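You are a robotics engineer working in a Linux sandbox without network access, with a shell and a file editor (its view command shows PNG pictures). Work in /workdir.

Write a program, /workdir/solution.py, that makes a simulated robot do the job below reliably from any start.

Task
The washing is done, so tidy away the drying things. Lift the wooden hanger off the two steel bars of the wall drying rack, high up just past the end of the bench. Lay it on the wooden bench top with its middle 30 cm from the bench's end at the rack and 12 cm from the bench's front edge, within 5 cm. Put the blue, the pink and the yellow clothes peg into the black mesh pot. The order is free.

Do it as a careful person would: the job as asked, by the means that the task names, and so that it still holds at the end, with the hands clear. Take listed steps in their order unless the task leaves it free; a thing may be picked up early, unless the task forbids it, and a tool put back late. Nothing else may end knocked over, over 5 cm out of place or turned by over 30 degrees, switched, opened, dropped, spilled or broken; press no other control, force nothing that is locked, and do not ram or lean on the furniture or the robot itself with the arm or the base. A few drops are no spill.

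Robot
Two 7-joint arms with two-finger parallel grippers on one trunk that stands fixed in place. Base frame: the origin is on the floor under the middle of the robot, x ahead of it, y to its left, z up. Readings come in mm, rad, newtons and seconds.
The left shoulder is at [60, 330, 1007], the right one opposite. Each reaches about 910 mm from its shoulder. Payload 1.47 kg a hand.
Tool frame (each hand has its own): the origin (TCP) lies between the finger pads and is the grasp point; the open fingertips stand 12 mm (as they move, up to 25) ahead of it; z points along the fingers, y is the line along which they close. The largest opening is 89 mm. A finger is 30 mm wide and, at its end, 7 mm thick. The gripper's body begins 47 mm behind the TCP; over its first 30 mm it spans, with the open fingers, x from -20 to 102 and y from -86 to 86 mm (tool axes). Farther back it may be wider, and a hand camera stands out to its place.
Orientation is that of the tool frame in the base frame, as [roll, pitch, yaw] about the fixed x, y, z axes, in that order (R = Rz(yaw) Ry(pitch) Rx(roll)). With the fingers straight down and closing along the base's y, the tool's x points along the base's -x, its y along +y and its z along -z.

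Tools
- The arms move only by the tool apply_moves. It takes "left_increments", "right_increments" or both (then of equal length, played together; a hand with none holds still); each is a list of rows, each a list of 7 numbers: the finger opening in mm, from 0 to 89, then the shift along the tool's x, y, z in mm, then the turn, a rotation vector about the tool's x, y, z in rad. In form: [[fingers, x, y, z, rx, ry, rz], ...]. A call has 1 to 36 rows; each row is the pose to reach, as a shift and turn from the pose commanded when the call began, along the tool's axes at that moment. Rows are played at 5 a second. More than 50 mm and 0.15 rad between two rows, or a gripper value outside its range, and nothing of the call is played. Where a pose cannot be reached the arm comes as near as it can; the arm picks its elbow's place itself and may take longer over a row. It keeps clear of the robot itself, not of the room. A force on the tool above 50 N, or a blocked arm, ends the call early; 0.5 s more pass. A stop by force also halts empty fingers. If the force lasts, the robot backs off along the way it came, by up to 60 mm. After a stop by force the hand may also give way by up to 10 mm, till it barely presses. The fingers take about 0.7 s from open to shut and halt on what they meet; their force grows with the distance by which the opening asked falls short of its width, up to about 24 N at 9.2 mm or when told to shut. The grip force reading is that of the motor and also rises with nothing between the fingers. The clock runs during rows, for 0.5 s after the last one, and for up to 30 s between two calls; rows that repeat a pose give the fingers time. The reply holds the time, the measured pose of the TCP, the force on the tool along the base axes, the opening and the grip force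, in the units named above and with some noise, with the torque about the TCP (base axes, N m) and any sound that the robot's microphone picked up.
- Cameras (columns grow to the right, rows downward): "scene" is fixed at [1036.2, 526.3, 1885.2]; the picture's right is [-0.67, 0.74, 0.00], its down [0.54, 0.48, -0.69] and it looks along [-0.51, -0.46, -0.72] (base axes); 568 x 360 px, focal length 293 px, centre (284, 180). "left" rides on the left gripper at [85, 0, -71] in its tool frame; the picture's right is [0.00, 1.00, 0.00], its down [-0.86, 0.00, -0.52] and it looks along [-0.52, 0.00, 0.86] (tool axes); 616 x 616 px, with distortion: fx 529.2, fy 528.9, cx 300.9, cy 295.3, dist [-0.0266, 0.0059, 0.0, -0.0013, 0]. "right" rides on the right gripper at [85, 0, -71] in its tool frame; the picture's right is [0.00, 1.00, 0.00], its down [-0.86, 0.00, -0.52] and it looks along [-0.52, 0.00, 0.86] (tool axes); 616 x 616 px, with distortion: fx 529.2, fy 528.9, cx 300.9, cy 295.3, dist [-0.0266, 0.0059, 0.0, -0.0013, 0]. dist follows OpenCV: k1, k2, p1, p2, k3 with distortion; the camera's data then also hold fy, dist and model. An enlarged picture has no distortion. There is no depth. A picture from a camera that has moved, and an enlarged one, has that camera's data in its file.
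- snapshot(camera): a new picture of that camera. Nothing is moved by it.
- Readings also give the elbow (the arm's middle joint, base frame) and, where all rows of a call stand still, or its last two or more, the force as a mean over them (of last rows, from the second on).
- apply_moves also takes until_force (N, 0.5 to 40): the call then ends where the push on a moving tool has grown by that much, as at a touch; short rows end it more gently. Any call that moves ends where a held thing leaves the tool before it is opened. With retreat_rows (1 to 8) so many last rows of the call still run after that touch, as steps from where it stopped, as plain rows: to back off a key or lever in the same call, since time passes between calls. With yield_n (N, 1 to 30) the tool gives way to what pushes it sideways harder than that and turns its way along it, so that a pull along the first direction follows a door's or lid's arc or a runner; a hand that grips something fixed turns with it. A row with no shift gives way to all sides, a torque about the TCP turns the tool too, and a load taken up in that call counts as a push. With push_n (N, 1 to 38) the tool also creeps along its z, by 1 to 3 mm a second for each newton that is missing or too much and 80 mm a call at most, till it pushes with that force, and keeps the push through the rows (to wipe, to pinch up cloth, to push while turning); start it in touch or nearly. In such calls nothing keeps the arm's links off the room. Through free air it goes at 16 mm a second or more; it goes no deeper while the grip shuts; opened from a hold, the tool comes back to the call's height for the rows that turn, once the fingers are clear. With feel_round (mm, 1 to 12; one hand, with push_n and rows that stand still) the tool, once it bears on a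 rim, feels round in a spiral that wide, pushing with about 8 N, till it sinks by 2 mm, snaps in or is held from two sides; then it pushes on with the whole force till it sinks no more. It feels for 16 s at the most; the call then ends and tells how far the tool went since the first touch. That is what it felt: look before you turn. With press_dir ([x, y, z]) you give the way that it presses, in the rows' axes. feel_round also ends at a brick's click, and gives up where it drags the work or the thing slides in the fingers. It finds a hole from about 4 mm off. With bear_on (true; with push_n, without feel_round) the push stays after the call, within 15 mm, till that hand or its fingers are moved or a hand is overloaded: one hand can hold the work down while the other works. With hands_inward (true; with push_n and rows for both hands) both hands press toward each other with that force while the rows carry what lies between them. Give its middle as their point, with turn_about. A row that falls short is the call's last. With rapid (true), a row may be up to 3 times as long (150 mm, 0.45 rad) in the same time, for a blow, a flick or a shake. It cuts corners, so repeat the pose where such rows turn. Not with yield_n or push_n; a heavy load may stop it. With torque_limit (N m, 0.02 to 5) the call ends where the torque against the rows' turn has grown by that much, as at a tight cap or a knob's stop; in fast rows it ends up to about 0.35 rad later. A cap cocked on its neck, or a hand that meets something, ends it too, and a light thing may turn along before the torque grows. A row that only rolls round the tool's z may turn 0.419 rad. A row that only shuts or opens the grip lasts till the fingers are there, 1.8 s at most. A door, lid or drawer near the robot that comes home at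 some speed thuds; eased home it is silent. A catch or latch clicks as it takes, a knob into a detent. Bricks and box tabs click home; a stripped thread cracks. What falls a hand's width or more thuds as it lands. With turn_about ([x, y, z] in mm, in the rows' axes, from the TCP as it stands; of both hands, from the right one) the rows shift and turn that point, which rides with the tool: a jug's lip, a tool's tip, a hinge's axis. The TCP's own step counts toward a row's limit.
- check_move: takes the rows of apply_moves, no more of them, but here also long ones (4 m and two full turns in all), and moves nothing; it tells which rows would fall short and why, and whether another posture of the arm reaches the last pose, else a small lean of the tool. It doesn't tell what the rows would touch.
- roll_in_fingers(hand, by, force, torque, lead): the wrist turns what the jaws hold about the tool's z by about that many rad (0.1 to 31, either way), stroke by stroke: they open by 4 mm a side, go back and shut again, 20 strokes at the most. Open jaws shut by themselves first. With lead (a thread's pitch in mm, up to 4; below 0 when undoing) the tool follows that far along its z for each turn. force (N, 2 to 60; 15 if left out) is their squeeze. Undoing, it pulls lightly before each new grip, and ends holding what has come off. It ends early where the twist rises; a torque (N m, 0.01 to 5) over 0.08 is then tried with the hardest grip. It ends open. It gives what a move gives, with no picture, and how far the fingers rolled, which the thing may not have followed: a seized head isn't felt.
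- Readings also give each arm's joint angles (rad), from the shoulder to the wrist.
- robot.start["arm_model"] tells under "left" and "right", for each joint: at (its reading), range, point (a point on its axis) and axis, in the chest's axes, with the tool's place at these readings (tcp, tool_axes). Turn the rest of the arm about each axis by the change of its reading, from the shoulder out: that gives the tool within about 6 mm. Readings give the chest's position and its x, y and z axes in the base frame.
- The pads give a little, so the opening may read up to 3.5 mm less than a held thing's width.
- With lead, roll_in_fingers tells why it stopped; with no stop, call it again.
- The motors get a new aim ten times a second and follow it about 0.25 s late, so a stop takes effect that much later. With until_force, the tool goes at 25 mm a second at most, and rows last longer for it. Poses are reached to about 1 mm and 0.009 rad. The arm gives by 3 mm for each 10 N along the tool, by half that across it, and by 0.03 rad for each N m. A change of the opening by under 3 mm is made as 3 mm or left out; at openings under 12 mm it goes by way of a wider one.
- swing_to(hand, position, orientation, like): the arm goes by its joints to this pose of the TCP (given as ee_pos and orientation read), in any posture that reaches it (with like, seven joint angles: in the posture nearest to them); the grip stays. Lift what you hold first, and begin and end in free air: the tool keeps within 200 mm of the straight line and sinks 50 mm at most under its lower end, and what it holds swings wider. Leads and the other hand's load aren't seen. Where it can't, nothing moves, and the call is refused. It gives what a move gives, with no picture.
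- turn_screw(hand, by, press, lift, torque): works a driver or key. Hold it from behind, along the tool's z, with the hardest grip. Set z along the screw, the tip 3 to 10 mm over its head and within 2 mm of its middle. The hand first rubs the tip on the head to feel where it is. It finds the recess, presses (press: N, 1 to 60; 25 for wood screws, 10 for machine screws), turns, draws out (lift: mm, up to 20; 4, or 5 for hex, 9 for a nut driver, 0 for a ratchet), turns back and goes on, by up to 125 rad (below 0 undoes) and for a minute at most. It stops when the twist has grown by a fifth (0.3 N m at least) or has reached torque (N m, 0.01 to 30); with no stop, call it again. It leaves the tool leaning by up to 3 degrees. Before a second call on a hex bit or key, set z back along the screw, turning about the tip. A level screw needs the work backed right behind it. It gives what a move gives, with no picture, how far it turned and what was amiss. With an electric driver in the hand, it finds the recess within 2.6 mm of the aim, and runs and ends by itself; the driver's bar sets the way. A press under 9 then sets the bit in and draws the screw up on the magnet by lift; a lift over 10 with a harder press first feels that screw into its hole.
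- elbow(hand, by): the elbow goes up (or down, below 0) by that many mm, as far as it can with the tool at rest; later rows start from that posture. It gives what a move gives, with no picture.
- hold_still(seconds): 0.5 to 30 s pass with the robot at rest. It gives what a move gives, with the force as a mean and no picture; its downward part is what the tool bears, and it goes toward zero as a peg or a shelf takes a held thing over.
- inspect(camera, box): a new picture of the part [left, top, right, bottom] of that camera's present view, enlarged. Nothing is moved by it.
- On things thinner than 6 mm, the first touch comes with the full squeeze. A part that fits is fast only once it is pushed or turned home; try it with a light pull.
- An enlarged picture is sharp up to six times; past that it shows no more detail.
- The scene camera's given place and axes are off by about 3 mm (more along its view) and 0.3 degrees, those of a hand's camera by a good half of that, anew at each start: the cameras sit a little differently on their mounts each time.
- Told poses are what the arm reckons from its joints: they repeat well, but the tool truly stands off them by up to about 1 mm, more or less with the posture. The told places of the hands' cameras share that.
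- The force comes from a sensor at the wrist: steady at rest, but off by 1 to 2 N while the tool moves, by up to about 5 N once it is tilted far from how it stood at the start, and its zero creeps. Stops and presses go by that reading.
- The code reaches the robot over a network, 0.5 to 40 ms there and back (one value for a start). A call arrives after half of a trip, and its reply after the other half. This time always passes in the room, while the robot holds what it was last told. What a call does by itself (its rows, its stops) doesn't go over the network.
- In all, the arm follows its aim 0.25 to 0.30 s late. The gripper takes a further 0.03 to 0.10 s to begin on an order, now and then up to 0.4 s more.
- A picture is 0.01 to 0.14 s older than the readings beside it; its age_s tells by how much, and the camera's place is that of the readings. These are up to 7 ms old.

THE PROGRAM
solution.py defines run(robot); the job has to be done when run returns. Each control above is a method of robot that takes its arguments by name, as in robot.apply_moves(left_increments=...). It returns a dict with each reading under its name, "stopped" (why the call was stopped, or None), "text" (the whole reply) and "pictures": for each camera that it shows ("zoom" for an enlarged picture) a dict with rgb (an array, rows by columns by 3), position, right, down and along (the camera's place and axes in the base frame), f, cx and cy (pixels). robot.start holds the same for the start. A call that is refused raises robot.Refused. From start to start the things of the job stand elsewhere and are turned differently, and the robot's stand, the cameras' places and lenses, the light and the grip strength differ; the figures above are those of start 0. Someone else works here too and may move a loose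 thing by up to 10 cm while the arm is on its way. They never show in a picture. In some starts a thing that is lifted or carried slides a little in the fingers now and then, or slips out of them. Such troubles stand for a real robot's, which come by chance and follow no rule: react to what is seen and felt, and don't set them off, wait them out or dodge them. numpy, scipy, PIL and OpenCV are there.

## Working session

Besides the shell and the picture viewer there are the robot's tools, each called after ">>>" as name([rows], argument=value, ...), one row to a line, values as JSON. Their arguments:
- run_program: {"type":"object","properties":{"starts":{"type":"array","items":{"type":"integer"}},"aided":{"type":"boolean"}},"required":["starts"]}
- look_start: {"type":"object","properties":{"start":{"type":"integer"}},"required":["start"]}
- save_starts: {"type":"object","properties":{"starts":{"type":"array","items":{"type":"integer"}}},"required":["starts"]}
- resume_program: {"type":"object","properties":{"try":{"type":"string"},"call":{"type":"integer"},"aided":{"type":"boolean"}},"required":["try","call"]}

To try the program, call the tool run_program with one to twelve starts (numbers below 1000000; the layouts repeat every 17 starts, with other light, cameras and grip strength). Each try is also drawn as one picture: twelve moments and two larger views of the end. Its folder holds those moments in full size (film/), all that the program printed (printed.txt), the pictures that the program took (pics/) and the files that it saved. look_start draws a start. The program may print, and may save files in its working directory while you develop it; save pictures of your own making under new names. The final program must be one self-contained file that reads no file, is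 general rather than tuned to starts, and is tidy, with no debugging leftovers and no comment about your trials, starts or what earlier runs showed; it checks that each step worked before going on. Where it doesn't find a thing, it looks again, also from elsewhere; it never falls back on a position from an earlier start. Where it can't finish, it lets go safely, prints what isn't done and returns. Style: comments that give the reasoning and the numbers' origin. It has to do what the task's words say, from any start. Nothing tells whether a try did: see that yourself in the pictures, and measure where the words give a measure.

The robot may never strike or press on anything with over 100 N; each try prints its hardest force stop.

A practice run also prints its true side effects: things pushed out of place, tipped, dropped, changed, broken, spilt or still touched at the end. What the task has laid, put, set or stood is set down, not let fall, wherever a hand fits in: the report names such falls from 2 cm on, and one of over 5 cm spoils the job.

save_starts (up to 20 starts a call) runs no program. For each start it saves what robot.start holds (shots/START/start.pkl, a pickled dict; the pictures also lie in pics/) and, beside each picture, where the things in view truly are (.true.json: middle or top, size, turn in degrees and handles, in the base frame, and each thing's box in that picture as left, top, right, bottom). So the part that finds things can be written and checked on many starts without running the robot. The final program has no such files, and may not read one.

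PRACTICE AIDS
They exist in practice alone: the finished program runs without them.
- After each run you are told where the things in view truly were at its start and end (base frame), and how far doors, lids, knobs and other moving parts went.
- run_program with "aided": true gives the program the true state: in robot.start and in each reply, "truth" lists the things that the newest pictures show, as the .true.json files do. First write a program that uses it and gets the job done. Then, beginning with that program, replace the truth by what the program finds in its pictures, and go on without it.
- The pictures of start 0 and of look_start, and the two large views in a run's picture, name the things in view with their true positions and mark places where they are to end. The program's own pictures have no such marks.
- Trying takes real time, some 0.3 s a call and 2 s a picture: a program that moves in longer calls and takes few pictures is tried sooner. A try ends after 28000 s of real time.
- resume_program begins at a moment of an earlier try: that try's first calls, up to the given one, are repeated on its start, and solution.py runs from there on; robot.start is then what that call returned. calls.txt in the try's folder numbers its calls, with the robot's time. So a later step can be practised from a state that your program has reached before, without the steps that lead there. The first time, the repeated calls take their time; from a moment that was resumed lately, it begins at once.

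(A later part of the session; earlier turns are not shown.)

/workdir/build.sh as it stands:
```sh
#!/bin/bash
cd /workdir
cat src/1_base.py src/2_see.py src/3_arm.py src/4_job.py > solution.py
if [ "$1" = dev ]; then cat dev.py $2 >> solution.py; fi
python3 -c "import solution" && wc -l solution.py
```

```bash
cd /workdir && ./build.sh dev && cat dev.py && sed -n 290,305p src/4_job.py
```

```text
1304 solution.py


# ======== DEV ONLY
import time as _time, functools as _ft
np.set_printoptions(precision=1,suppress=True,linewidth=200)
_run=run
class _Spy:
    def __init__(s,r): s._r=r;s.start=r.start;s.Refused=r.Refused;s.n=0;s.truth=None;s.t=0
    def __getattr__(s,k):
        f=getattr(s._r,k)
        def g(**kw):
            r=f(**kw);s.n+=1;s.t=r.get('time_s')
            if k=='snapshot': s.truth=r.get('truth');print(f'      [{s.n}] snap {kw["camera"]}')
            elif k=='swing_to': print(f'      [{s.n}] t{s.t} SWING r n1 {r["right_ee_pos"]} q{r["right_joint angles"]} {r["stopped"]}')
            else:
                h='left' if 'left_increments' in kw else 'right'
                print(f'      [{s.n}] t{s.t} {h[0]} n{len(kw[h+"_increments"])} {np.array(r[h+"_ee_pos"])} op{r[h+"_opening"]} F{r[h+"_force"]} q{r[h+"_joint angles"]} {(r["stopped"] or "")[:90]}')
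            return r
        return g
def _pose(m): return f'{m[:3,3]} rot{np.degrees(Rotation.from_matrix(m[:3,:3]).as_euler("xyz"))}'
def _fmt(v):
    if isinstance(v,np.ndarray) and v.shape==(4,4): return _pose(v)
    if isinstance(v,Peg): return 'Peg '+_pose(v.pose)+(' flat' if v.pattern is PEG_FLAT else ' ON-ARM')
    if isinstance(v,tuple): return '('+', '.join(_fmt(x) for x in v)+')'
    if isinstance(v,(float,np.floating)): return f'{v:.2f}'
    if isinstance(v,(str,set,bool,int,np.bool_)) or v is None: return str(v)
    return type(v).__name__
def _near(m):
    T=_SPY.truth
    if not T or m is None: return ''
    T=[t for t in T if 'centre' in t]
    if not T: return ''
    t=min(T,key=lambda t:np.linalg.norm(np.array(t['centre'])[:2]-m[:2,3])+.1*abs(t['centre'][2]-m[2,3]))
    return f"  TRUE {t['name']} {t['centre']} yaw{t.get('yaw')} tilt{t.get('tilt')} err{m[:3,3]-t['centre']}"
def _trace(owner,name,show=None,args=False):
    f=getattr(owner,name) if owner is not None else globals()[name]
    @_ft.wraps(f)
    def g(*a,**k):
        t=_time.process_time()
        if args: print('>>',name,*[x for x in a if isinstance(x,str)])
        v=f(*a,**k)
        if not args and (show is None or show(v,a) is not None):
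            print('  ',name,*[x for x in a if isinstance(x,str)],_fmt(v),'' if show is None else show(v,a),f'({_time.process_time()-t:.1f}s)')
        return v
    setattr(owner,name,g) if owner is not None else globals().__setitem__(name,g)
_trace(None,'bench_corner');_trace(None,'find_pot',lambda v,a:_near(v[1]) if v[0]>.25 else None)
_trace(None,'find_peg',lambda v,a:_near(v.pose) if v else None);_trace(None,'colours_in_pot')
_trace(None,'find_hanger',lambda v,a:_near(v[1]) if v[0]>0 else '');_trace(None,'fit_hanger',lambda v,a:_near(v[1]))
_trace(Job,'choose_grip');_trace(Job,'laying_pose');_trace(Job,'peg_in_hand',lambda v,a:_near(a[0].left.tool@v.pose));_trace(Job,'hanger_in_hand',lambda v,a:_near(a[1].tool@v))
for _n in ('survey','put_away','drop_in_pot','move_hanger','set_down','search_pot'): _trace(Job,_n,args=True)
_LOOKS=[];_look=Arm.look
def _look2(self):
    import pickle,inspect
    v=_look(self);_LOOKS.append(dict(side=self.side,tool=self.tool,opening=self.opening,truth=_SPY.truth,n=_SPY.n,by=[f.function for f in inspect.stack()[1:7] if f.function!='g']))
    pickle.dump(_LOOKS,open('looks.pkl','wb'));return v
Arm.look=_look2
def run(robot):
    global _SPY
    import builtins
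    log=open('log.txt','w');old=builtins.print
    def pr(*a,**k):
        old(*a,file=log,flush=True)
        if a and isinstance(a[0],str) and a[0][:1].isupper(): old(*a)
    globals()['print']=pr
    _SPY=_Spy(robot);_run(_SPY)
        the peg adds reach; a grip askew turns the peg as it shuts; a sideways lean lifts one pad.
        A slight lean toward the handles is left out: the pads' lower edges would ride up on the V."""
        ends_and_leans = ((0, 0), (0, 42), (0, 56), (180, 0), (180, 14), (180, 28), (180, 42), (180, 56))
        return [(lean / 15 + abs(askew) / 6 + abs(sideways) / 1.5,
                 Grip(raised(pinch(end + askew, lean, sideways, 3), 5), 44 + 0.7 * abs(askew)))
                for end, lean in ends_and_leans for askew, sideways in grid(span(48, 12), span(6, 6))]

    def pick_peg(self, colour):
        """Look from high and from close by, beginning anew if the peg has moved; grip and lift it.
        Returns the peg in the tool's axes."""
        arm = self.left
        for _ in range(4):
            grip = self.choose_grip(arm, colour, self.pegs[colour].pose, self.peg_grips(), HOVER)
            arm.asked = grip.opening
            target = self.pegs[colour].pose @ grip.pose
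            self.go(arm, raised(target, HOVER))
```

>>> resume_program(try="021_start5002", call=82)

```text
start 5002: the program ran to its end; ended at 267 s after 51 calls; force stops 0; side effects: none; picture: runs/023_start5002/film.png
truly, at the start (base frame, mm): clothes peg middle [663.0, 318.0, 855.0], turned 68.0 degrees; pen pot middle [735.0, 219.0, 899.0], turned 160.0 degrees; clothes peg middle [540.0, 169.0, 855.0], turned 81.0 degrees; clothes peg middle [596.0, 141.0, 855.0], turned 50.0 degrees; wooden hanger middle [397.0, -345.0, 1444.0], turned -45.0 degrees; folding bench right end top [576.0, 131.0, 850.0], turned -135.0 degrees; press heat dial middle [638.0, -239.0, 920.0], turned to 0.0 degrees (shut 0.0, open 210.0); press plug middle [822.0, -511.0, 1000.0], turned -135.0 degrees; press cord middle [795.0, -481.0, 883.0]
truly, at the end (base frame, mm): clothes peg middle [745.0, 211.0, 883.0], turned 48.0 degrees; pen pot middle [736.0, 219.0, 899.0], turned 160.0 degrees; clothes peg middle [741.0, 229.0, 859.0], turned 171.0 degrees; clothes peg middle [736.0, 211.0, 865.0], turned 166.0 degrees; wooden hanger middle [573.0, 125.0, 856.0], turned 24.0 degrees; folding bench right end top [576.0, 131.0, 850.0], turned -135.0 degrees; press heat dial middle [638.0, -239.0, 920.0], turned to 0.0 degrees (shut 0.0, open 210.0); press plug middle [822.0, -511.0, 1000.0], turned -135.0 degrees
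truly, parts that move: press heat dial turns from 0 (shut) to 210 (open) degrees: 0 at the start, 0 to 0 on the way, 0 at the end; brushes drawer slides from 0 (shut) to 336 (open) mm: 0 at the start, 0 to 0 on the way, 0 at the end
Done: the pegs are in the pot, and the hanger lies 7 mm from its goal.
```

```bash
cd /workdir && cut -c1-210 runs/023_start5002/log.txt | tail -90
```

```text
      [10] t182.3 r n10 [ 430.9 -329.6 1046.8] op0.0 F[0.4, 0.0, 0.0] q[0.038, -0.372, -0.03, 2.18, -0.012, 1.328, 0.01] 
   find_pot (0.38, [695.1 197.4 850. ] rot[  0.   0. -45.])  (0.1s)
   find_pot (0.65, [733.6 220.6 850. ] rot[  0.   0. -45.])  (0.1s)
   find_pot (0.65, [733.4 219.4 850. ] rot[  0.   0. -45.])  (0.1s)
   find_hanger (0.00, [ 490.6 -223.4  855.5] rot[  0.   0. 165.])  (0.2s)
   find_hanger (0.00, [770.6  39.6 855.5] rot[ 0.  0. 55.])  (0.3s)
   find_hanger (0.00, [ 558.5 -172.5  855.5] rot[ 0.  0. 65.])  (0.3s)
   find_hanger (0.00, [821.5  90.5 855.5] rot[ 0.  0. 25.])  (0.3s)
   find_pot (0.38, [695.1 197.4 850. ] rot[  0.   0. -45.])  (0.1s)
   find_pot (0.65, [733.6 220.6 850. ] rot[  0.   0. -45.])  (0.2s)
   find_pot (0.65, [733.4 219.4 850. ] rot[  0.   0. -45.])  (0.3s)
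      [11] t187.5 l n10 [ 707.7  244.3 1044.4] op32.4 F[-0.1, 0.0, 0.1] q[0.204, 0.311, -0.206, 1.59, 0.559, 0.908, -1.035] 
      [12] snap left
   find_pot (0.74, [733.7 219.8 850. ] rot[  0.   0. -45.])  (0.4s)
   colours_in_pot {'pink', 'yellow', 'blue'}  (0.0s)
>> move_hanger
      [13] t193.1 l n23 [ 309.7  645.2 1201. ] op32.4 F[0.2, 0.0, 0.1] q[-0.14, -0.204, -0.634, 1.529, -0.122, 1.778, 0.11] 
      [14] t196.5 r n14 [ 218.6    5.8 1046.2] op88.8 F[0.0, -0.4, 0.0] q[0.572, -0.421, 0.459, 2.176, 0.185, 1.346, -0.176] 
      [15] t198.6 SWING r n1 [159.2, -120.7, 1540.2] q[0.332, -0.578, 0.525, 0.977, -0.279, 1.772, 0.463] None
      [16] t201.4 r n11 [ 279.9 -262.  1541.1] op88.8 F[0.0, -0.7, -0.2] q[-0.164, -0.476, 0.576, 0.965, -0.606, 1.852, 0.609] 
      [17] snap right
   fit_hanger (1.00, [ 393.7 -284.9 1443.3] rot[-12.2   2.7 -33.4])  (0.0s)
   find_hanger (1.00, [ 393.7 -284.9 1443.3] rot[-12.2   2.7 -33.4])  (0.2s)
   choose_grip hanger ([-40.7  -1.6  17.6] rot[180. -55.  14.], 54)  (0.3s)
      [18] t204.3 r n6 [ 362.1 -260.1 1502. ] op54.0 F[0.2, -0.4, -0.1] q[-0.103, -0.305, 0.538, 0.939, -0.541, 1.841, 0.367] 
      [19] snap right
   fit_hanger (1.00, [ 393.  -284.7 1441.8] rot[-11.8   2.3 -33.5])  (0.0s)
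   find_hanger (1.00, [ 393.  -284.7 1441.8] rot[-11.8   2.3 -33.5])  (0.1s)
   fit_hanger (1.00, [ 392.6 -284.4 1443.1] rot[-10.9   1.9 -33.2])  (0.0s)
      [20] t206.0 r n3 [ 359.5 -260.7 1487.7] op54.0 F[0.2, -0.5, 0.1] q[-0.058, -0.415, 0.44, 1.124, -0.483, 1.738, 0.405] 
      [21] t208.0 r n3 [ 359.8 -262.  1461.7] op54.0 F[0.3, -0.4, -0.2] q[-0.01, -0.513, 0.368, 1.314, -0.44, 1.646, 0.428] 
      [22] t209.7 r n5 [ 360.1 -261.7 1461.8] op36.4 F[0.5, -0.6, -0.3] q[-0.012, -0.513, 0.368, 1.314, -0.442, 1.646, 0.428] 
      [23] t212.8 r n9 [ 398.7 -299.7 1461.8] op36.4 F[0.0, -0.3, -0.4] q[-0.007, -0.468, 0.269, 1.328, -0.433, 1.553, 0.365] 
>> set_down
      [24] t213.9 r n3 [ 398.5 -299.7 1458.8] op36.4 F[0.2, -0.4, 1.9] q[-0.005, -0.48, 0.265, 1.353, -0.435, 1.541, 0.367] 
      [25] t215.7 r n5 [ 398.8 -299.8 1457.8] op52.0 F[0.2, -0.4, -0.1] q[-0.005, -0.483, 0.265, 1.358, -0.435, 1.538, 0.367] 
      [26] t216.8 r n3 [ 398.5 -299.6 1492.9] op52.0 F[0.1, -0.3, -0.2] q[-0.042, -0.354, 0.326, 1.105, -0.466, 1.66, 0.33] 
   choose_grip hanger ([-75.9 -20.7  11.4] rot[180. -51.  27.], 54)  (0.2s)
      [27] t218.6 r n5 [ 357.9 -296.3 1500.8] op55.2 F[0.1, -0.4, -0.2] q[0.038, -0.344, 0.215, 0.948, -0.29, 1.808, 0.124] 
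      [28] snap right
   fit_hanger (1.00, [ 432.7 -320.5 1438.4] rot[-15.3   0.5 -33.1])  (0.0s)
   find_hanger (1.00, [ 432.7 -320.5 1438.4] rot[-15.3   0.5 -33.1])  (0.1s)
   fit_hanger (1.00, [ 432.9 -320.6 1438.3] rot[-15.4   0.5 -33.2])  (0.0s)
      [29] t220.5 r n3 [ 360.7 -293.5 1480.3] op55.2 F[0.2, -0.6, -0.2] q[0.04, -0.408, 0.237, 1.101, -0.339, 1.758, 0.105] 
      [30] t222.4 r n3 [ 360.1 -292.8 1455.7] op55.2 F[-0.1, -0.4, -0.1] q[0.096, -0.506, 0.194, 1.292, -0.339, 1.674, 0.14] 
      [31] t224.4 r n5 [ 360.  -292.8 1455.9] op29.6 F[-0.1, -0.5, 0.3] q[0.096, -0.504, 0.194, 1.29, -0.339, 1.674, 0.138] 
      [32] t226.5 r n8 [ 359.5 -293.2 1495.6] op29.6 F[0.1, -0.3, -0.6] q[0.051, -0.326, 0.267, 0.948, -0.38, 1.836, 0.099] 
      [33] snap right
   fit_hanger (1.00, [ 432.5 -318.4 1478. ] rot[-15.9   0.  -33.6])  (0.0s)
   hanger_in_hand [39.8 14.  67. ] rot[150.  -43.1  39.4]  (0.0s)
   laying_pose [511.   69.6 875.9] rot[-179.   -50.8   53.8]  (1.1s)
      [34] t233.3 r n24 [ 283.5    9.6 1328.9] op29.6 F[0.3, -0.3, -0.8] q[0.508, -0.651, 0.311, 1.866, 0.168, 1.122, -0.159] 
      [35] t238.1 r n21 [ 510.8   70.4 1009.9] op29.6 F[0.3, -0.1, -0.8] q[0.813, 0.058, -0.028, 2.157, 1.229, 0.15, -1.325] 
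      [36] snap right
      [37] snap right
   fit_hanger (0.78, [561.1 122.7 993. ] rot[-0.4  1.1 30.3])  (0.0s)
   hanger_in_hand [32.5 11.2 66.1] rot[151.7 -45.4  36.4]  (0.1s)
   laying_pose [513.6  74.9 875.7] rot[-179.1  -51.8   50.9]  (1.1s)
      [38] t240.8 r n3 [ 513.7   75.1 1010.8] op29.6 F[0.3, -0.3, -0.8] q[0.829, 0.08, -0.007, 2.14, 1.293, 0.068, -1.33] 
>> set_down
      [39] t247.2 r n6 [513.7  75.2 877.1] op29.6 F[0.4, -0.5, 0.2] q[0.918, 0.347, -0.155, 2.026, 2.367, 0.194, -2.405] stopped in row 5 (right hand): the force on the tool changed by as much as was asked; the
      [40] t249.0 r n5 [513.7  75.2 877.1] op45.2 F[0.4, -0.3, -0.1] q[0.918, 0.347, -0.155, 2.026, 2.367, 0.195, -2.405] 
      [41] t250.1 r n3 [513.9  75.  912.4] op45.2 F[0.2, -0.5, -0.3] q[0.878, 0.278, -0.091, 2.032, 2.199, 0.127, -2.243] 
      [42] t251.7 r n5 [ 513.6   74.7 1010. ] op45.2 F[0.3, -0.3, -0.3] q[0.805, 0.082, 0.021, 2.136, 1.33, 0.061, -1.368] 
>> survey
      [43] t255.5 r n16 [ 430.1 -329.4 1044.9] op45.2 F[0.2, -0.2, 0.1] q[0.211, -0.379, -0.176, 2.187, -0.066, 1.326, 0.063] 
      [44] t260.7 l n23 [ 335.4   15.6 1275.2] op32.4 F[0.0, 0.4, -0.2] q[0.572, -0.497, 0.19, 1.817, 0.103, 1.267, -0.021] 
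      [45] snap left
      [46] t262.7 l n7 [ 443.9  120.9 1275. ] op32.4 F[0.1, 0.2, -0.2] q[0.522, -0.407, -0.084, 1.752, 0.152, 1.279, -0.354] 
      [47] snap left
      [48] t264.8 l n7 [ 549.2  227.3 1275.4] op32.4 F[-0.3, 0.2, 0.2] q[0.449, -0.136, -0.353, 1.468, 0.293, 1.386, -0.688] 
      [49] snap left
      [50] t266.8 l n7 [ 654.7  333.4 1275.2] op32.4 F[0.2, 0.3, 0.1] q[0.11, 0.377, -0.503, 0.843, 0.674, 1.662, -0.963] 
      [51] snap left
   find_pot (0.38, [695.  196.8 850. ] rot[  0.   0. -45.])  (0.1s)
   find_pot (0.65, [734.1 220.1 850. ] rot[  0.   0. -45.])  (0.1s)
   find_pot (0.65, [733.7 219.8 850. ] rot[  0.   0. -45.])  (0.1s)
   fit_hanger (0.90, [571.2 125.1 855.5] rot[-0.  -0.  24.2])  (0.0s)
   find_hanger (0.90, [571.2 125.1 855.5] rot[-0.  -0.  24.2])  (0.3s)
   fit_hanger (0.92, [571.5 125.6 855.5] rot[-0.  -0.  24.2])  (0.0s)
   find_hanger (0.92, [571.5 125.6 855.5] rot[-0.  -0.  24.2])  (0.3s)
   fit_hanger (0.98, [571.1 124.9 855.5] rot[-0.   0.  24.1])  (0.0s)
   find_hanger (0.98, [571.1 124.9 855.5] rot[-0.   0.  24.1])  (0.3s)
   fit_hanger (0.74, [570.5 125.2 855.5] rot[-0.   0.  24.2])  (0.0s)
   find_hanger (0.74, [570.5 125.2 855.5] rot[-0.   0.  24.2])  (0.3s)
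   fit_hanger (0.89, [571.2 125.2 855.5] rot[-0.  -0.  24.2])  (0.0s)
   find_pot (0.38, [695.  196.8 850. ] rot[  0.   0. -45.])  (0.3s)
   find_pot (0.65, [734.1 220.1 850. ] rot[  0.   0. -45.])  (0.2s)
   find_pot (0.65, [733.7 219.8 850. ] rot[  0.   0. -45.])  (0.2s)
Done: the pegs are in the pot, and the hanger lies 7 mm from its goal.
```

View /workdir/runs/023_start5002/film.png

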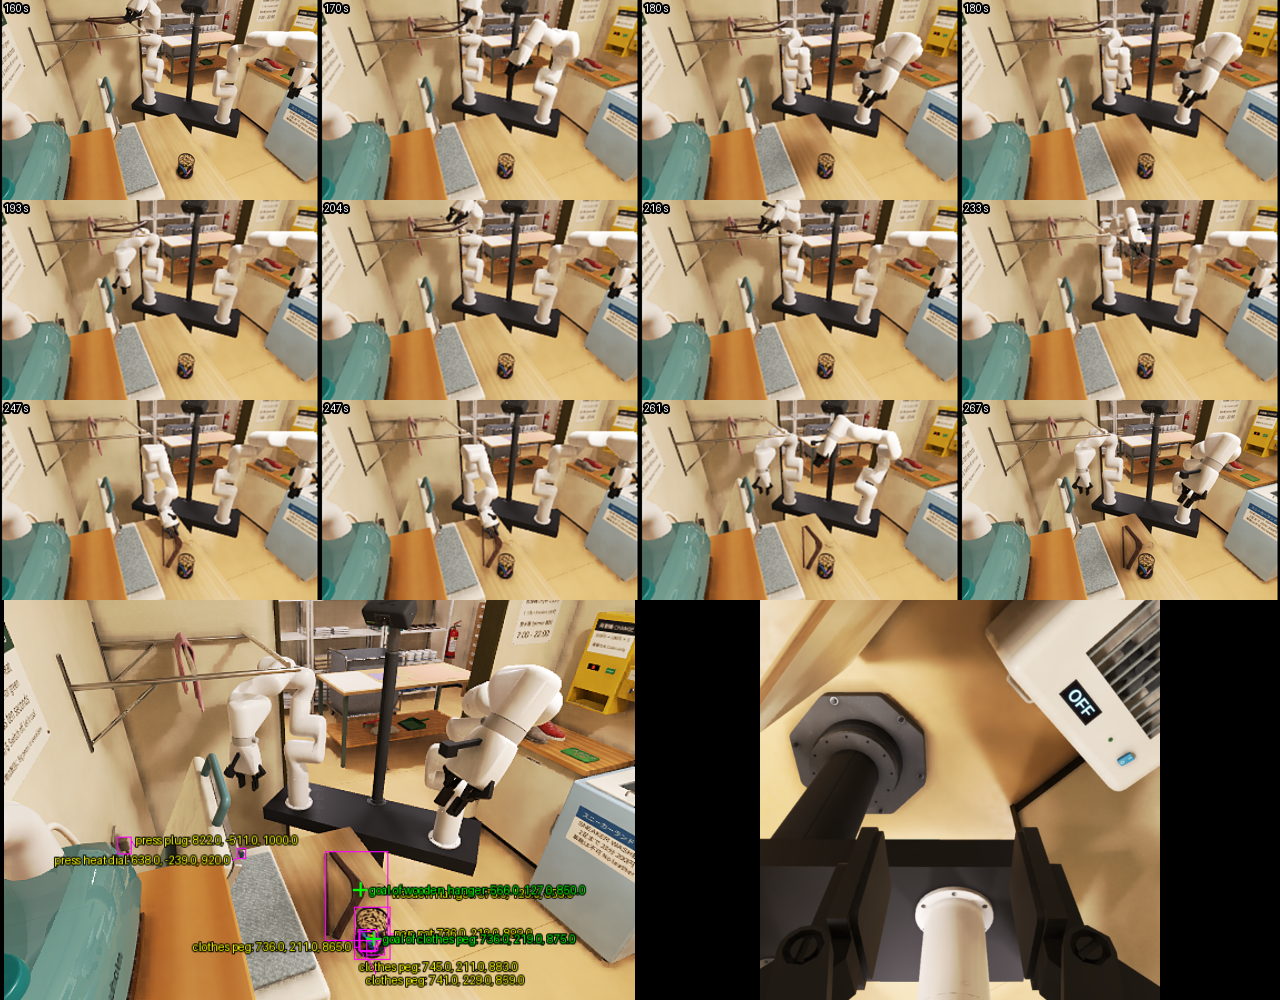

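>>> run_program(starts=[6000,6002,6004,6005,6006,6008,6009,6010])

```text
start 6000: the program ran to its end; ended at 199 s after 99 calls; force stops 0; side effects: none; picture: runs/024_start6000/film.png
truly, at the start (base frame, mm): clothes peg middle [553.0, 156.0, 855.0], turned -56.0 degrees; pen pot middle [727.0, 314.0, 899.0], turned -164.0 degrees; clothes peg middle [576.0, -81.0, 855.0], turned 129.0 degrees; clothes peg middle [490.0, -50.0, 855.0], turned 143.0 degrees; wooden hanger middle [397.0, -416.0, 1444.0], turned -45.0 degrees; folding bench right end top [576.0, 60.0, 850.0], turned -135.0 degrees; press heat dial middle [638.0, -310.0, 920.0], turned to 0.0 degrees (shut 0.0, open 210.0); press head middle [902.0, -237.0, 1138.0], turned to 61.9 degrees (shut 0.0, open 62.0); press plug middle [822.0, -581.0, 1000.0], turned -135.0 degrees; press cord middle [795.0, -552.0, 883.0]; linen press middle [877.0, -212.0, 915.0], turned -135.0 degrees
truly, at the end (base frame, mm): clothes peg middle [722.0, 314.0, 859.0], turned -8.0 degrees; pen pot middle [727.0, 314.0, 899.0], turned -164.0 degrees; clothes peg middle [726.0, 318.0, 870.0], turned 180.0 degrees; clothes peg middle [727.0, 313.0, 881.0], turned 175.0 degrees; wooden hanger middle [573.0, 53.0, 856.0], turned 45.0 degrees; folding bench right end top [576.0, 60.0, 850.0], turned -135.0 degrees; press heat dial middle [638.0, -310.0, 920.0], turned to 0.0 degrees (shut 0.0, open 210.0)
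truly, parts that move: press heat dial turns from 0 (shut) to 210 (open) degrees: 0 at the start, 0 to 0 on the way, 0 at the end; press head turns from 0 (shut) to 62 (open) degrees: 61.9 at the start, 61.9 to 61.9 on the way, 61.9 at the end; brushes drawer slides from 0 (shut) to 336 (open) mm: 0 at the start, 0 to 0 on the way, 0 at the end
Done: the pegs are in the pot, and the hanger lies 6 mm from its goal.

start 6002: the program ran to its end; ended at 266 s after 130 calls; force stops 0; side effects: none; picture: runs/024_start6002/film.png
truly, at the start (base frame, mm): clothes peg middle [580.0, 216.0, 855.0], turned -151.0 degrees; pen pot middle [729.0, 325.0, 899.0], turned 146.0 degrees; clothes peg middle [555.0, 128.0, 855.0], turned 33.0 degrees; clothes peg middle [559.0, 33.0, 855.0], turned -106.0 degrees; wooden hanger middle [432.0, -310.0, 1444.0], turned -45.0 degrees; folding bench right end top [612.0, 166.0, 850.0], turned -135.0 degrees; press heat dial middle [673.0, -204.0, 920.0], turned to 0.0 degrees (shut 0.0, open 210.0)
truly, at the end (base frame, mm): clothes peg middle [730.0, 315.0, 877.0], turned 169.0 degrees; pen pot middle [729.0, 325.0, 899.0], turned 146.0 degrees; clothes peg middle [726.0, 320.0, 859.0], turned 25.0 degrees; clothes peg middle [727.0, 334.0, 870.0], turned -5.0 degrees; wooden hanger middle [607.0, 158.0, 856.0], turned 45.0 degrees; folding bench right end top [612.0, 166.0, 850.0], turned -135.0 degrees; press heat dial middle [673.0, -204.0, 920.0], turned to 0.0 degrees (shut 0.0, open 210.0); press plug middle [857.0, -475.0, 1000.0], turned -135.0 degrees; press cord middle [830.0, -446.0, 883.0]
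truly, parts that move: press heat dial turns from 0 (shut) to 210 (open) degrees: 0 at the start, 0 to 0 on the way, 0 at the end; softener drawer slides from 0 (shut) to 336 (open) mm: 0 at the start, 0 to 0 on the way, 0 at the end; press head turns from 0 (shut) to 62 (open) degrees: 61.9 at the start, 61.9 to 61.9 on the way, 61.9 at the end; brushes drawer slides from 0 (shut) to 336 (open) mm: 0 at the start, 0 to 0 on the way, 0 at the end
The hanger: it slipped out of the fingers.
Done: the pegs are in the pot, and the hanger lies 6 mm from its goal.

start 6004: the program ran to its end; ended at 198 s after 99 calls; force stops 0; side effects: none; picture: runs/024_start6004/film.png
truly, at the start (base frame, mm): clothes peg middle [613.0, 29.0, 855.0], turned 111.0 degrees; pen pot middle [781.0, 207.0, 899.0], turned -172.0 degrees; clothes peg middle [556.0, 200.0, 855.0], turned -45.0 degrees; clothes peg middle [511.0, -56.0, 855.0], turned -31.0 degrees; wooden hanger middle [397.0, -345.0, 1444.0], turned -45.0 degrees; folding bench right end top [576.0, 131.0, 850.0], turned -135.0 degrees; press heat dial middle [638.0, -239.0, 920.0], turned to 0.0 degrees (shut 0.0, open 210.0); press cord middle [795.0, -481.0, 883.0]
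truly, at the end (base frame, mm): clothes peg middle [780.0, 212.0, 859.0], turned -176.0 degrees; pen pot middle [782.0, 207.0, 899.0], turned -172.0 degrees; clothes peg middle [782.0, 221.0, 875.0], turned 0.0 degrees; clothes peg middle [782.0, 195.0, 872.0], turned 7.0 degrees; wooden hanger middle [576.0, 122.0, 856.0], turned 26.0 degrees; folding bench right end top [576.0, 131.0, 850.0], turned -135.0 degrees
truly, parts that move: press heat dial turns from 0 (shut) to 210 (open) degrees: 0 at the start, 0 to 0 on the way, 0 at the end; brushes drawer slides from 0 (shut) to 336 (open) mm: 0 at the start, 0 to 0 on the way, 0 at the end; press head turns from 0 (shut) to 62 (open) degrees: 61.9 at the start, 61.9 to 61.9 on the way, 61.9 at the end; softener drawer slides from 0 (shut) to 336 (open) mm: 0 at the start, 0 to 0 on the way, 0 at the end
Done: the pegs are in the pot, and the hanger lies 8 mm from its goal.

start 6005: the program ran to its end; ended at 201 s after 98 calls; force stops 0; side effects: none; picture: runs/024_start6005/film.png
truly, at the start (base frame, mm): clothes peg middle [663.0, 318.0, 855.0], turned 68.0 degrees; pen pot middle [735.0, 219.0, 899.0], turned 160.0 degrees; clothes peg middle [540.0, 169.0, 855.0], turned 81.0 degrees; clothes peg middle [596.0, 141.0, 855.0], turned 50.0 degrees; wooden hanger middle [397.0, -345.0, 1444.0], turned -45.0 degrees; folding bench right end top [576.0, 131.0, 850.0], turned -135.0 degrees; press heat dial middle [638.0, -239.0, 920.0], turned to 0.0 degrees (shut 0.0, open 210.0); press plug middle [822.0, -511.0, 1000.0], turned -135.0 degrees; press cord middle [795.0, -481.0, 883.0]
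truly, at the end (base frame, mm): clothes peg middle [739.0, 223.0, 882.0], turned -38.0 degrees; pen pot middle [735.0, 219.0, 899.0], turned 160.0 degrees; clothes peg middle [735.0, 219.0, 859.0], turned 140.0 degrees; clothes peg middle [730.0, 223.0, 870.0], turned -117.0 degrees; wooden hanger middle [571.0, 125.0, 856.0], turned 27.0 degrees; folding bench right end top [576.0, 131.0, 850.0], turned -135.0 degrees; press heat dial middle [638.0, -239.0, 920.0], turned to 0.0 degrees (shut 0.0, open 210.0); press plug middle [822.0, -511.0, 1000.0], turned -135.0 degrees; press cord middle [795.0, -481.0, 883.0]
truly, parts that move: press heat dial turns from 0 (shut) to 210 (open) degrees: 0 at the start, 0 to 0 on the way, 0 at the end; press head turns from 0 (shut) to 62 (open) degrees: 61.9 at the start, 61.9 to 61.9 on the way, 61.9 at the end; brushes drawer slides from 0 (shut) to 336 (open) mm: 0 at the start, 0 to 0 on the way, 0 at the end
Done: the pegs are in the pot, and the hanger lies 6 mm from its goal.

start 6006: the program ran to its end; ended at 202 s after 99 calls; force stops 0; side effects: none; picture: runs/024_start6006/film.png
truly, at the start (base frame, mm): clothes peg middle [587.0, 74.0, 855.0], turned -26.0 degrees; pen pot middle [744.0, 392.0, 899.0], turned 0.0 degrees; clothes peg middle [791.0, 230.0, 855.0], turned -78.0 degrees; clothes peg middle [404.0, 89.0, 855.0], turned -139.0 degrees; wooden hanger middle [432.0, -310.0, 1444.0], turned -45.0 degrees; folding bench right end top [612.0, 166.0, 850.0], turned -135.0 degrees; press heat dial middle [673.0, -204.0, 920.0], turned to 0.0 degrees (shut 0.0, open 210.0)
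truly, at the end (base frame, mm): clothes peg middle [740.0, 396.0, 859.0], turned -2.0 degrees; pen pot middle [744.0, 392.0, 899.0], turned 0.0 degrees; clothes peg middle [740.0, 405.0, 875.0], turned 16.0 degrees; clothes peg middle [750.0, 382.0, 870.0], turned -163.0 degrees; wooden hanger middle [603.0, 156.0, 856.0], turned 46.0 degrees; folding bench right end top [612.0, 166.0, 850.0], turned -135.0 degrees; press heat dial middle [673.0, -204.0, 920.0], turned to 0.0 degrees (shut 0.0, open 210.0); press plug middle [857.0, -475.0, 1000.0], turned -135.0 degrees
truly, parts that move: press heat dial turns from 0 (shut) to 210 (open) degrees: 0 at the start, 0 to 0 on the way, 0 at the end; brushes drawer slides from 0 (shut) to 336 (open) mm: 0 at the start, 0 to 0 on the way, 0 at the end; press head turns from 0 (shut) to 62 (open) degrees: 61.9 at the start, 61.9 to 61.9 on the way, 61.9 at the end; softener drawer slides from 0 (shut) to 336 (open) mm: 0 at the start, 0 to 0 on the way, 0 at the end
Done: the pegs are in the pot, and the hanger lies 6 mm from its goal.

start 6008: the program ran to its end; ended at 204 s after 102 calls; force stops 0; side effects: none; picture: runs/024_start6008/film.png
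truly, at the start (base frame, mm): clothes peg middle [570.0, 24.0, 855.0], turned -53.0 degrees; pen pot middle [754.0, 197.0, 899.0], turned -88.0 degrees; clothes peg middle [605.0, 260.0, 855.0], turned 78.0 degrees; clothes peg middle [407.0, 36.0, 855.0], turned 94.0 degrees; wooden hanger middle [361.0, -381.0, 1444.0], turned -45.0 degrees; folding bench right end top [541.0, 95.0, 850.0], turned -135.0 degrees; press heat dial middle [602.0, -274.0, 920.0], turned to 0.0 degrees (shut 0.0, open 210.0); press plug middle [786.0, -546.0, 1000.0], turned -135.0 degrees; press cord middle [759.0, -516.0, 883.0]
truly, at the end (base frame, mm): clothes peg middle [748.0, 191.0, 859.0], turned -30.0 degrees; pen pot middle [754.0, 197.0, 899.0], turned -88.0 degrees; clothes peg middle [750.0, 188.0, 875.0], turned -7.0 degrees; clothes peg middle [759.0, 205.0, 865.0], turned 163.0 degrees; wooden hanger middle [536.0, 89.0, 856.0], turned 31.0 degrees; folding bench right end top [541.0, 95.0, 850.0], turned -135.0 degrees; press heat dial middle [602.0, -274.0, 920.0], turned to 0.0 degrees (shut 0.0, open 210.0); press plug middle [786.0, -546.0, 1000.0], turned -135.0 degrees; press cord middle [759.0, -516.0, 883.0]
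truly, parts that move: press heat dial turns from 0 (shut) to 210 (open) degrees: 0 at the start, 0 to 0 on the way, 0 at the end; press head turns from 0 (shut) to 62 (open) degrees: 61.9 at the start, 61.9 to 61.9 on the way, 61.9 at the end; brushes drawer slides from 0 (shut) to 336 (open) mm: 0 at the start, 0 to 0 on the way, 0 at the end
Done: the pegs are in the pot, and the hanger lies 6 mm from its goal.

start 6009: the program ran to its end; ended at 215 s after 108 calls; force stops 0; side effects: none; picture: runs/024_start6009/film.png
truly, at the start (base frame, mm): clothes peg middle [487.0, 87.0, 855.0], turned 123.0 degrees; pen pot middle [817.0, 253.0, 899.0], turned 122.0 degrees; clothes peg middle [641.0, 313.0, 855.0], turned -67.0 degrees; clothes peg middle [684.0, 206.0, 855.0], turned 74.0 degrees; wooden hanger middle [397.0, -345.0, 1444.0], turned -45.0 degrees; folding bench right end top [576.0, 131.0, 850.0], turned -135.0 degrees; press heat dial middle [638.0, -239.0, 920.0], turned to 0.0 degrees (shut 0.0, open 210.0); press cord middle [795.0, -481.0, 883.0]
truly, at the end (base frame, mm): clothes peg middle [823.0, 263.0, 859.0], turned 165.0 degrees; pen pot middle [817.0, 253.0, 899.0], turned 122.0 degrees; clothes peg middle [818.0, 241.0, 864.0], turned 3.0 degrees; clothes peg middle [820.0, 256.0, 875.0], turned -5.0 degrees; wooden hanger middle [570.0, 127.0, 856.0], turned 46.0 degrees; folding bench right end top [576.0, 131.0, 850.0], turned -135.0 degrees; press heat dial middle [638.0, -239.0, 920.0], turned to 0.0 degrees (shut 0.0, open 210.0)
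truly, parts that move: press heat dial turns from 0 (shut) to 210 (open) degrees: 0 at the start, 0 to 0 on the way, 0 at the end; brushes drawer slides from 0 (shut) to 336 (open) mm: 0 at the start, 0 to 0 on the way, 0 at the end; softener drawer slides from 0 (shut) to 336 (open) mm: 0 at the start, 0 to 0 on the way, 0 at the end
The yellow peg: it is no longer where it was seen.
Done: the pegs are in the pot, and the hanger lies 7 mm from its goal.

start 6010: the program ran to its end; ended at 198 s after 99 calls; force stops 0; side effects: none; picture: runs/024_start6010/film.png
truly, at the start (base frame, mm): clothes peg middle [697.0, 344.0, 855.0], turned 163.0 degrees; pen pot middle [740.0, 213.0, 899.0], turned 175.0 degrees; clothes peg middle [605.0, 120.0, 855.0], turned -105.0 degrees; clothes peg middle [602.0, 292.0, 855.0], turned 171.0 degrees; wooden hanger middle [361.0, -381.0, 1444.0], turned -45.0 degrees; folding bench right end top [541.0, 95.0, 850.0], turned -135.0 degrees; press heat dial middle [602.0, -274.0, 920.0], turned to 0.0 degrees (shut 0.0, open 210.0); press cord middle [759.0, -516.0, 883.0]
truly, at the end (base frame, mm): clothes peg middle [741.0, 201.0, 875.0], turned -178.0 degrees; pen pot middle [740.0, 213.0, 899.0], turned 175.0 degrees; clothes peg middle [739.0, 208.0, 859.0], turned 12.0 degrees; clothes peg middle [743.0, 223.0, 869.0], turned -177.0 degrees; wooden hanger middle [537.0, 88.0, 856.0], turned 39.0 degrees; folding bench right end top [541.0, 95.0, 850.0], turned -135.0 degrees; press heat dial middle [602.0, -274.0, 920.0], turned to 0.0 degrees (shut 0.0, open 210.0)
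truly, parts that move: press heat dial turns from 0 (shut) to 210 (open) degrees: 0 at the start, 0 to 0 on the way, 0 at the end; brushes drawer slides from 0 (shut) to 336 (open) mm: 0 at the start, 0 to 0 on the way, 0 at the end; press head turns from 0 (shut) to 62 (open) degrees: 61.9 at the start, 61.9 to 61.9 on the way, 61.9 at the end; softener drawer slides from 0 (shut) to 336 (open) mm: 0 at the start, 0 to 0 on the way, 0 at the end
Done: the pegs are in the pot, and the hanger lies 6 mm from its goal.
```

```bash
cd /workdir && awk '/>> move_hanger/{f=1} f' runs/024_start6002/log.txt | grep -v find_pot | cut -c1-230 | head -90
```

```text
>> move_hanger
      [69] t139.4 l n20 [ 309.2  643.2 1200.8] op32.0 F[0.1, 0.2, 0.1] q[-0.539, -0.173, -0.305, 1.536, -0.052, 1.772, 0.045] 
      [70] t142.8 r n14 [ 208.1    9.1 1045.2] op88.7 F[-0.5, -0.4, 0.2] q[0.215, -0.546, 0.744, 2.171, 0.363, 1.4, -0.335] 
      [71] t145.2 SWING r n1 [171.3, -74.5, 1540.4] q[-0.021, -0.525, 0.714, 0.829, -0.155, 1.787, 0.464] None
      [72] t148.1 r n10 [ 318.6 -225.7 1541. ] op88.7 F[-0.3, 0.2, 0.2] q[-0.382, -0.337, 0.888, 0.803, -0.677, 1.892, 0.667] 
      [73] snap right
   fit_hanger (1.00, [ 434.5 -309.1 1441.5] rot[-11.    0.9 -45. ])  (0.0s)
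   find_hanger (1.00, [ 434.5 -309.1 1441.5] rot[-11.    0.9 -45. ])  (0.2s)
   choose_grip hanger ([-76.3 -20.9  11. ] rot[180. -53.  27.], 54)  (0.5s)
   choose_grip hanger ([-76.3 -20.9  11. ] rot[180. -53.  27.], 54)  (0.5s)
      [74] t151.2 r n6 [ 367.2 -269.  1497.8] op54.0 F[-0.4, 0.1, 0.0] q[-0.148, -0.302, 0.506, 0.925, -0.459, 1.838, 0.344] 
      [75] snap right
   fit_hanger (1.00, [ 433.3 -309.2 1441.4] rot[ -9.3   1.  -44.9])  (0.0s)
   find_hanger (1.00, [ 433.3 -309.2 1441.4] rot[ -9.3   1.  -44.9])  (0.1s)
   fit_hanger (1.00, [ 433.  -308.5 1442. ] rot[ -9.2   0.3 -44.8])  (0.0s)
      [76] t153.0 r n3 [ 366.2 -267.2 1481.6] op54.0 F[-0.3, -0.1, 0.1] q[-0.098, -0.417, 0.403, 1.126, -0.391, 1.724, 0.367] 
      [77] t155.0 r n3 [ 365.4 -268.7 1455.8] op54.0 F[-0.2, 0.2, 0.2] q[-0.058, -0.524, 0.34, 1.328, -0.358, 1.621, 0.391] 
      [78] t157.0 r n5 [ 365.4 -268.8 1456. ] op29.5 F[-0.3, 0.1, 0.2] q[-0.059, -0.524, 0.34, 1.328, -0.358, 1.621, 0.391] 
      [79] t159.2 r n8 [ 365.7 -268.4 1496.1] op29.5 F[-0.3, 0.1, -0.4] q[-0.124, -0.363, 0.442, 1.018, -0.415, 1.768, 0.356] 
      [80] snap right
   fit_hanger (1.00, [ 433.7 -307.9 1481.4] rot[ -9.3  -0.4 -45.2])  (0.0s)
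   hanger_in_hand [37.8 15.  68.9] rot[148.5 -44.8  40.6]  (0.0s)
   laying_pose [567.6  90.1 875.4] rot[-179.5  -52.8   72.1]  (1.1s)
      [81] t161.9 r n24 [ 332.9 -182.2 1497.1] op0.0 F[-0.6, -0.1, 0.1] q[-0.009, -0.396, 0.49, 1.016, -0.293, 1.747, 0.295] stopped in row 5 (right hand): the held thing left the tool; the commanded pose is now the
The hanger: it slipped out of the fingers.
>> survey
      [82] t167.4 r n24 [ 325.6  -71.7 1045.3] op0.0 F[-0.5, -0.3, 0.2] q[0.382, -0.391, 0.321, 2.178, 0.129, 1.339, -0.124] 
      [83] t170.0 r n10 [ 429.6 -330.3 1046.3] op0.0 F[-0.3, -0.1, 0.3] q[0.017, -0.375, -0.014, 2.187, -0.009, 1.326, 0.009] 
      [84] t175.1 l n22 [ 374.3   50.5 1274.9] op32.0 F[0.9, 0.2, 0.8] q[0.161, -0.517, 0.333, 1.799, 0.321, 1.307, -0.29] 
      [85] snap left
      [86] t177.2 l n7 [ 481.1  157.3 1274.9] op32.0 F[0.7, -0.1, 0.8] q[0.11, -0.328, 0.108, 1.672, 0.325, 1.333, -0.569] 
      [87] snap left
      [88] t179.2 l n7 [ 586.2  263.  1275.2] op32.0 F[1.0, 0.3, 1.0] q[0.019, 0.002, -0.065, 1.321, 0.394, 1.443, -0.805] 
      [89] snap left
      [90] t182.1 l n11 [ 682.8  342.9 1274.9] op32.0 F[0.4, 0.6, 1.1] q[0.068, 0.246, -0.122, 1.047, 0.051, 1.306, -0.023] 
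      [91] snap left
   find_hanger (0.00, [ 613.7 -120.2  855.5] rot[ 0.  0. 25.])  (0.3s)
   find_hanger (0.00, [825.8 261.6 855.5] rot[  0.   0. -45.])  (0.3s)
   find_hanger (0.00, [970.  253.1 855.5] rot[   0.    0. -105.])  (0.3s)
   fit_hanger (0.00, [777.2  50.9 855.5] rot[ 0.  0. 59.])  (0.0s)
   find_hanger (0.00, [777.2  50.9 855.5] rot[ 0.  0. 59.])  (0.3s)
>> move_hanger
      [92] t189.4 l n19 [ 308.1  642.3 1200.4] op32.0 F[0.6, 0.3, 0.2] q[-0.333, -0.199, -0.469, 1.548, -0.094, 1.768, 0.089] 
      [93] t192.8 r n14 [ 207.7    8.1 1045.9] op88.7 F[-0.1, -0.3, 0.2] q[0.572, -0.438, 0.48, 2.187, 0.202, 1.346, -0.19] 
      [94] t195.2 SWING r n1 [171.1, -75.0, 1539.7] q[-0.017, -0.541, 0.698, 0.852, -0.148, 1.775, 0.461] None
      [95] t198.2 r n10 [ 319.5 -224.6 1540.9] op88.7 F[-0.4, 0.3, 0.3] q[-0.387, -0.337, 0.887, 0.803, -0.668, 1.888, 0.658] 
      [96] snap right
   fit_hanger (1.00, [ 428.9 -272.5 1440.6] rot[-12.8   2.2 -38.3])  (0.0s)
   find_hanger (1.00, [ 428.9 -272.5 1440.6] rot[-12.8   2.2 -38.3])  (0.2s)
   choose_grip hanger ([-41.1  -1.7  17.2] rot[180. -57.  14.], 54)  (1.2s)
      [97] t201.8 r n5 [ 397.8 -246.2 1498.4] op54.0 F[-0.4, 0.2, 0.2] q[-0.344, -0.22, 0.82, 0.885, -0.639, 1.831, 0.457] 
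      [98] snap right
   fit_hanger (1.00, [ 427.8 -272.9 1440.4] rot[-11.8   1.7 -38.2])  (0.0s)
   find_hanger (1.00, [ 427.8 -272.9 1440.4] rot[-11.8   1.7 -38.2])  (0.1s)
   fit_hanger (1.00, [ 427.6 -272.  1441.3] rot[-11.5   1.5 -38.1])  (0.0s)
      [99] t203.6 r n3 [ 397.1 -245.5 1484.9] op54.0 F[-0.3, 0.2, 0.3] q[-0.271, -0.335, 0.646, 1.072, -0.534, 1.71, 0.478] 
      [100] t205.5 r n3 [ 396.4 -245.7 1459.3] op54.0 F[-0.3, 0.0, 0.6] q[-0.201, -0.452, 0.529, 1.286, -0.468, 1.595, 0.497] 
      [101] t207.5 r n5 [ 396.3 -245.8 1459.8] op36.7 F[-0.3, 0.0, 1.3] q[-0.204, -0.445, 0.531, 1.272, -0.464, 1.604, 0.497] 
      [102] t210.1 r n8 [ 425.1 -273.8 1459.5] op36.4 F[-0.2, 0.3, 0.3] q[-0.204, -0.408, 0.466, 1.286, -0.461, 1.534, 0.459] 
>> set_down
      [103] t211.2 r n3 [ 424.3 -273.8 1458.8] op36.4 F[0.3, 0.5, 0.5] q[-0.201, -0.421, 0.459, 1.307, -0.461, 1.52, 0.459] stopped in row 3 (right hand): the force on the tool changed by as much as was asked; the 
      [104] t213.0 r n5 [ 424.3 -273.8 1458.7] op52.4 F[-0.2, 0.2, 0.3] q[-0.201, -0.421, 0.461, 1.307, -0.461, 1.52, 0.459] 
      [105] t214.2 r n3 [ 424.7 -273.8 1493.4] op52.4 F[-0.2, 0.1, 0.2] q[-0.255, -0.281, 0.579, 1.038, -0.536, 1.658, 0.431] 
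   choose_grip hanger ([-76.3 -20.9  11. ] rot[180. -53.  27.], 54)  (0.3s)
      [106] t216.0 r n5 [ 385.1 -267.8 1498.6] op52.4 F[-0.3, 0.1, 0.4] q[-0.173, -0.281, 0.459, 0.909, -0.344, 1.787, 0.227] 
      [107] snap right
   fit_hanger (1.00, [ 457.5 -298.8 1440.1] rot[-11.6   0.5 -38. ])  (0.0s)
   find_hanger (1.00, [ 457.5 -298.8 1440.1] rot[-11.6   0.5 -38. ])  (0.1s)
   fit_hanger (1.00, [ 457.5 -298.8 1440.1] rot[-11.4   0.4 -38. ])  (0.0s)
      [108] t217.9 r n3 [ 386.6 -266.  1480.4] op52.4 F[-0.5, 0.2, 0.6] q[-0.131, -0.41, 0.367, 1.147, -0.291, 1.644, 0.232] 
      [109] t219.8 r n3 [ 386.1 -266.1 1455.4] op52.4 F[0.0, -0.1, 0.3] q[-0.108, -0.496, 0.332, 1.316, -0.274, 1.571, 0.248] 
      [110] t221.6 r n5 [ 386.  -266.1 1455.7] op29.5 F[0.1, 0.2, 1.4] q[-0.11, -0.496, 0.332, 1.316, -0.274, 1.571, 0.248] 
      [111] t223.6 r n7 [ 386.2 -266.7 1495.2] op29.5 F[-0.2, 0.0, -0.3] q[-0.164, -0.325, 0.433, 0.99, -0.335, 1.733, 0.229] 
      [112] snap right
   fit_hanger (1.00, [ 457.8 -297.8 1479.2] rot[-12.    0.9 -38.2])  (0.0s)
   hanger_in_hand [38.1 14.  68.6] rot[148.6 -45.7  40.1]  (0.1s)
   laying_pose [567.5  90.3 875.3] rot[-179.6  -53.4   71.5]  (1.1s)
      [113] t230.3 r n24 [ 284.3   36.8 1350.4] op29.5 F[-0.5, -0.5, 0.1] q[0.394, -0.555, 0.407, 1.705, 0.218, 1.185, -0.147] 
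      [114] t235.4 r n23 [ 567.3   88.9 1009.9] op29.5 F[0.1, -0.7, 0.4] q[0.476, 0.251, 0.14, 1.887, 1.201, 0.517, -1.602] 
      [115] snap right
      [116] snap right
   fit_hanger (1.00, [604.9 157.8 999.8] rot[ 1.  -1.7 45. ])  (0.0s)
   hanger_in_hand [38.3 14.4 67.8] rot[150.6 -44.   39. ]  (0.0s)
   laying_pose [567.7  91.3 875.5] rot[180.  -51.2  72. ]  (1.1s)
      [117] t238.2 r n3 [ 568.    90.4 1010.7] op29.5 F[-0.4, -0.6, 0.3] q[0.492, 0.255, 0.126, 1.873, 1.122, 0.518, -1.527] 
>> set_down
      [118] t244.6 r n6 [568.1  91.1 877. ] op29.5 F[-0.3, -0.6, 1.1] q[0.428, 0.487, 0.23, 1.88, 1.511, 0.4, -2.011] stopped in row 5 (right hand): the force on the tool changed by as much as was asked; the 
      [119] t246.4 r n5 [568.1  91.1 877. ] op45.5 F[-0.3, -0.7, 0.7] q[0.428, 0.487, 0.23, 1.88, 1.511, 0.4, -2.011] 
      [120] t247.6 r n3 [567.9  91.5 912.4] op45.5 F[-0.1, -0.9, 0.8] q[0.438, 0.417, 0.215, 1.894, 1.408, 0.417, -1.88] 
      [121] t249.1 r n5 [ 568.3   90.9 1009.7] op45.5 F[-0.4, -0.7, 0.9] q[0.464, 0.258, 0.159, 1.874, 1.127, 0.508, -1.536] 
```

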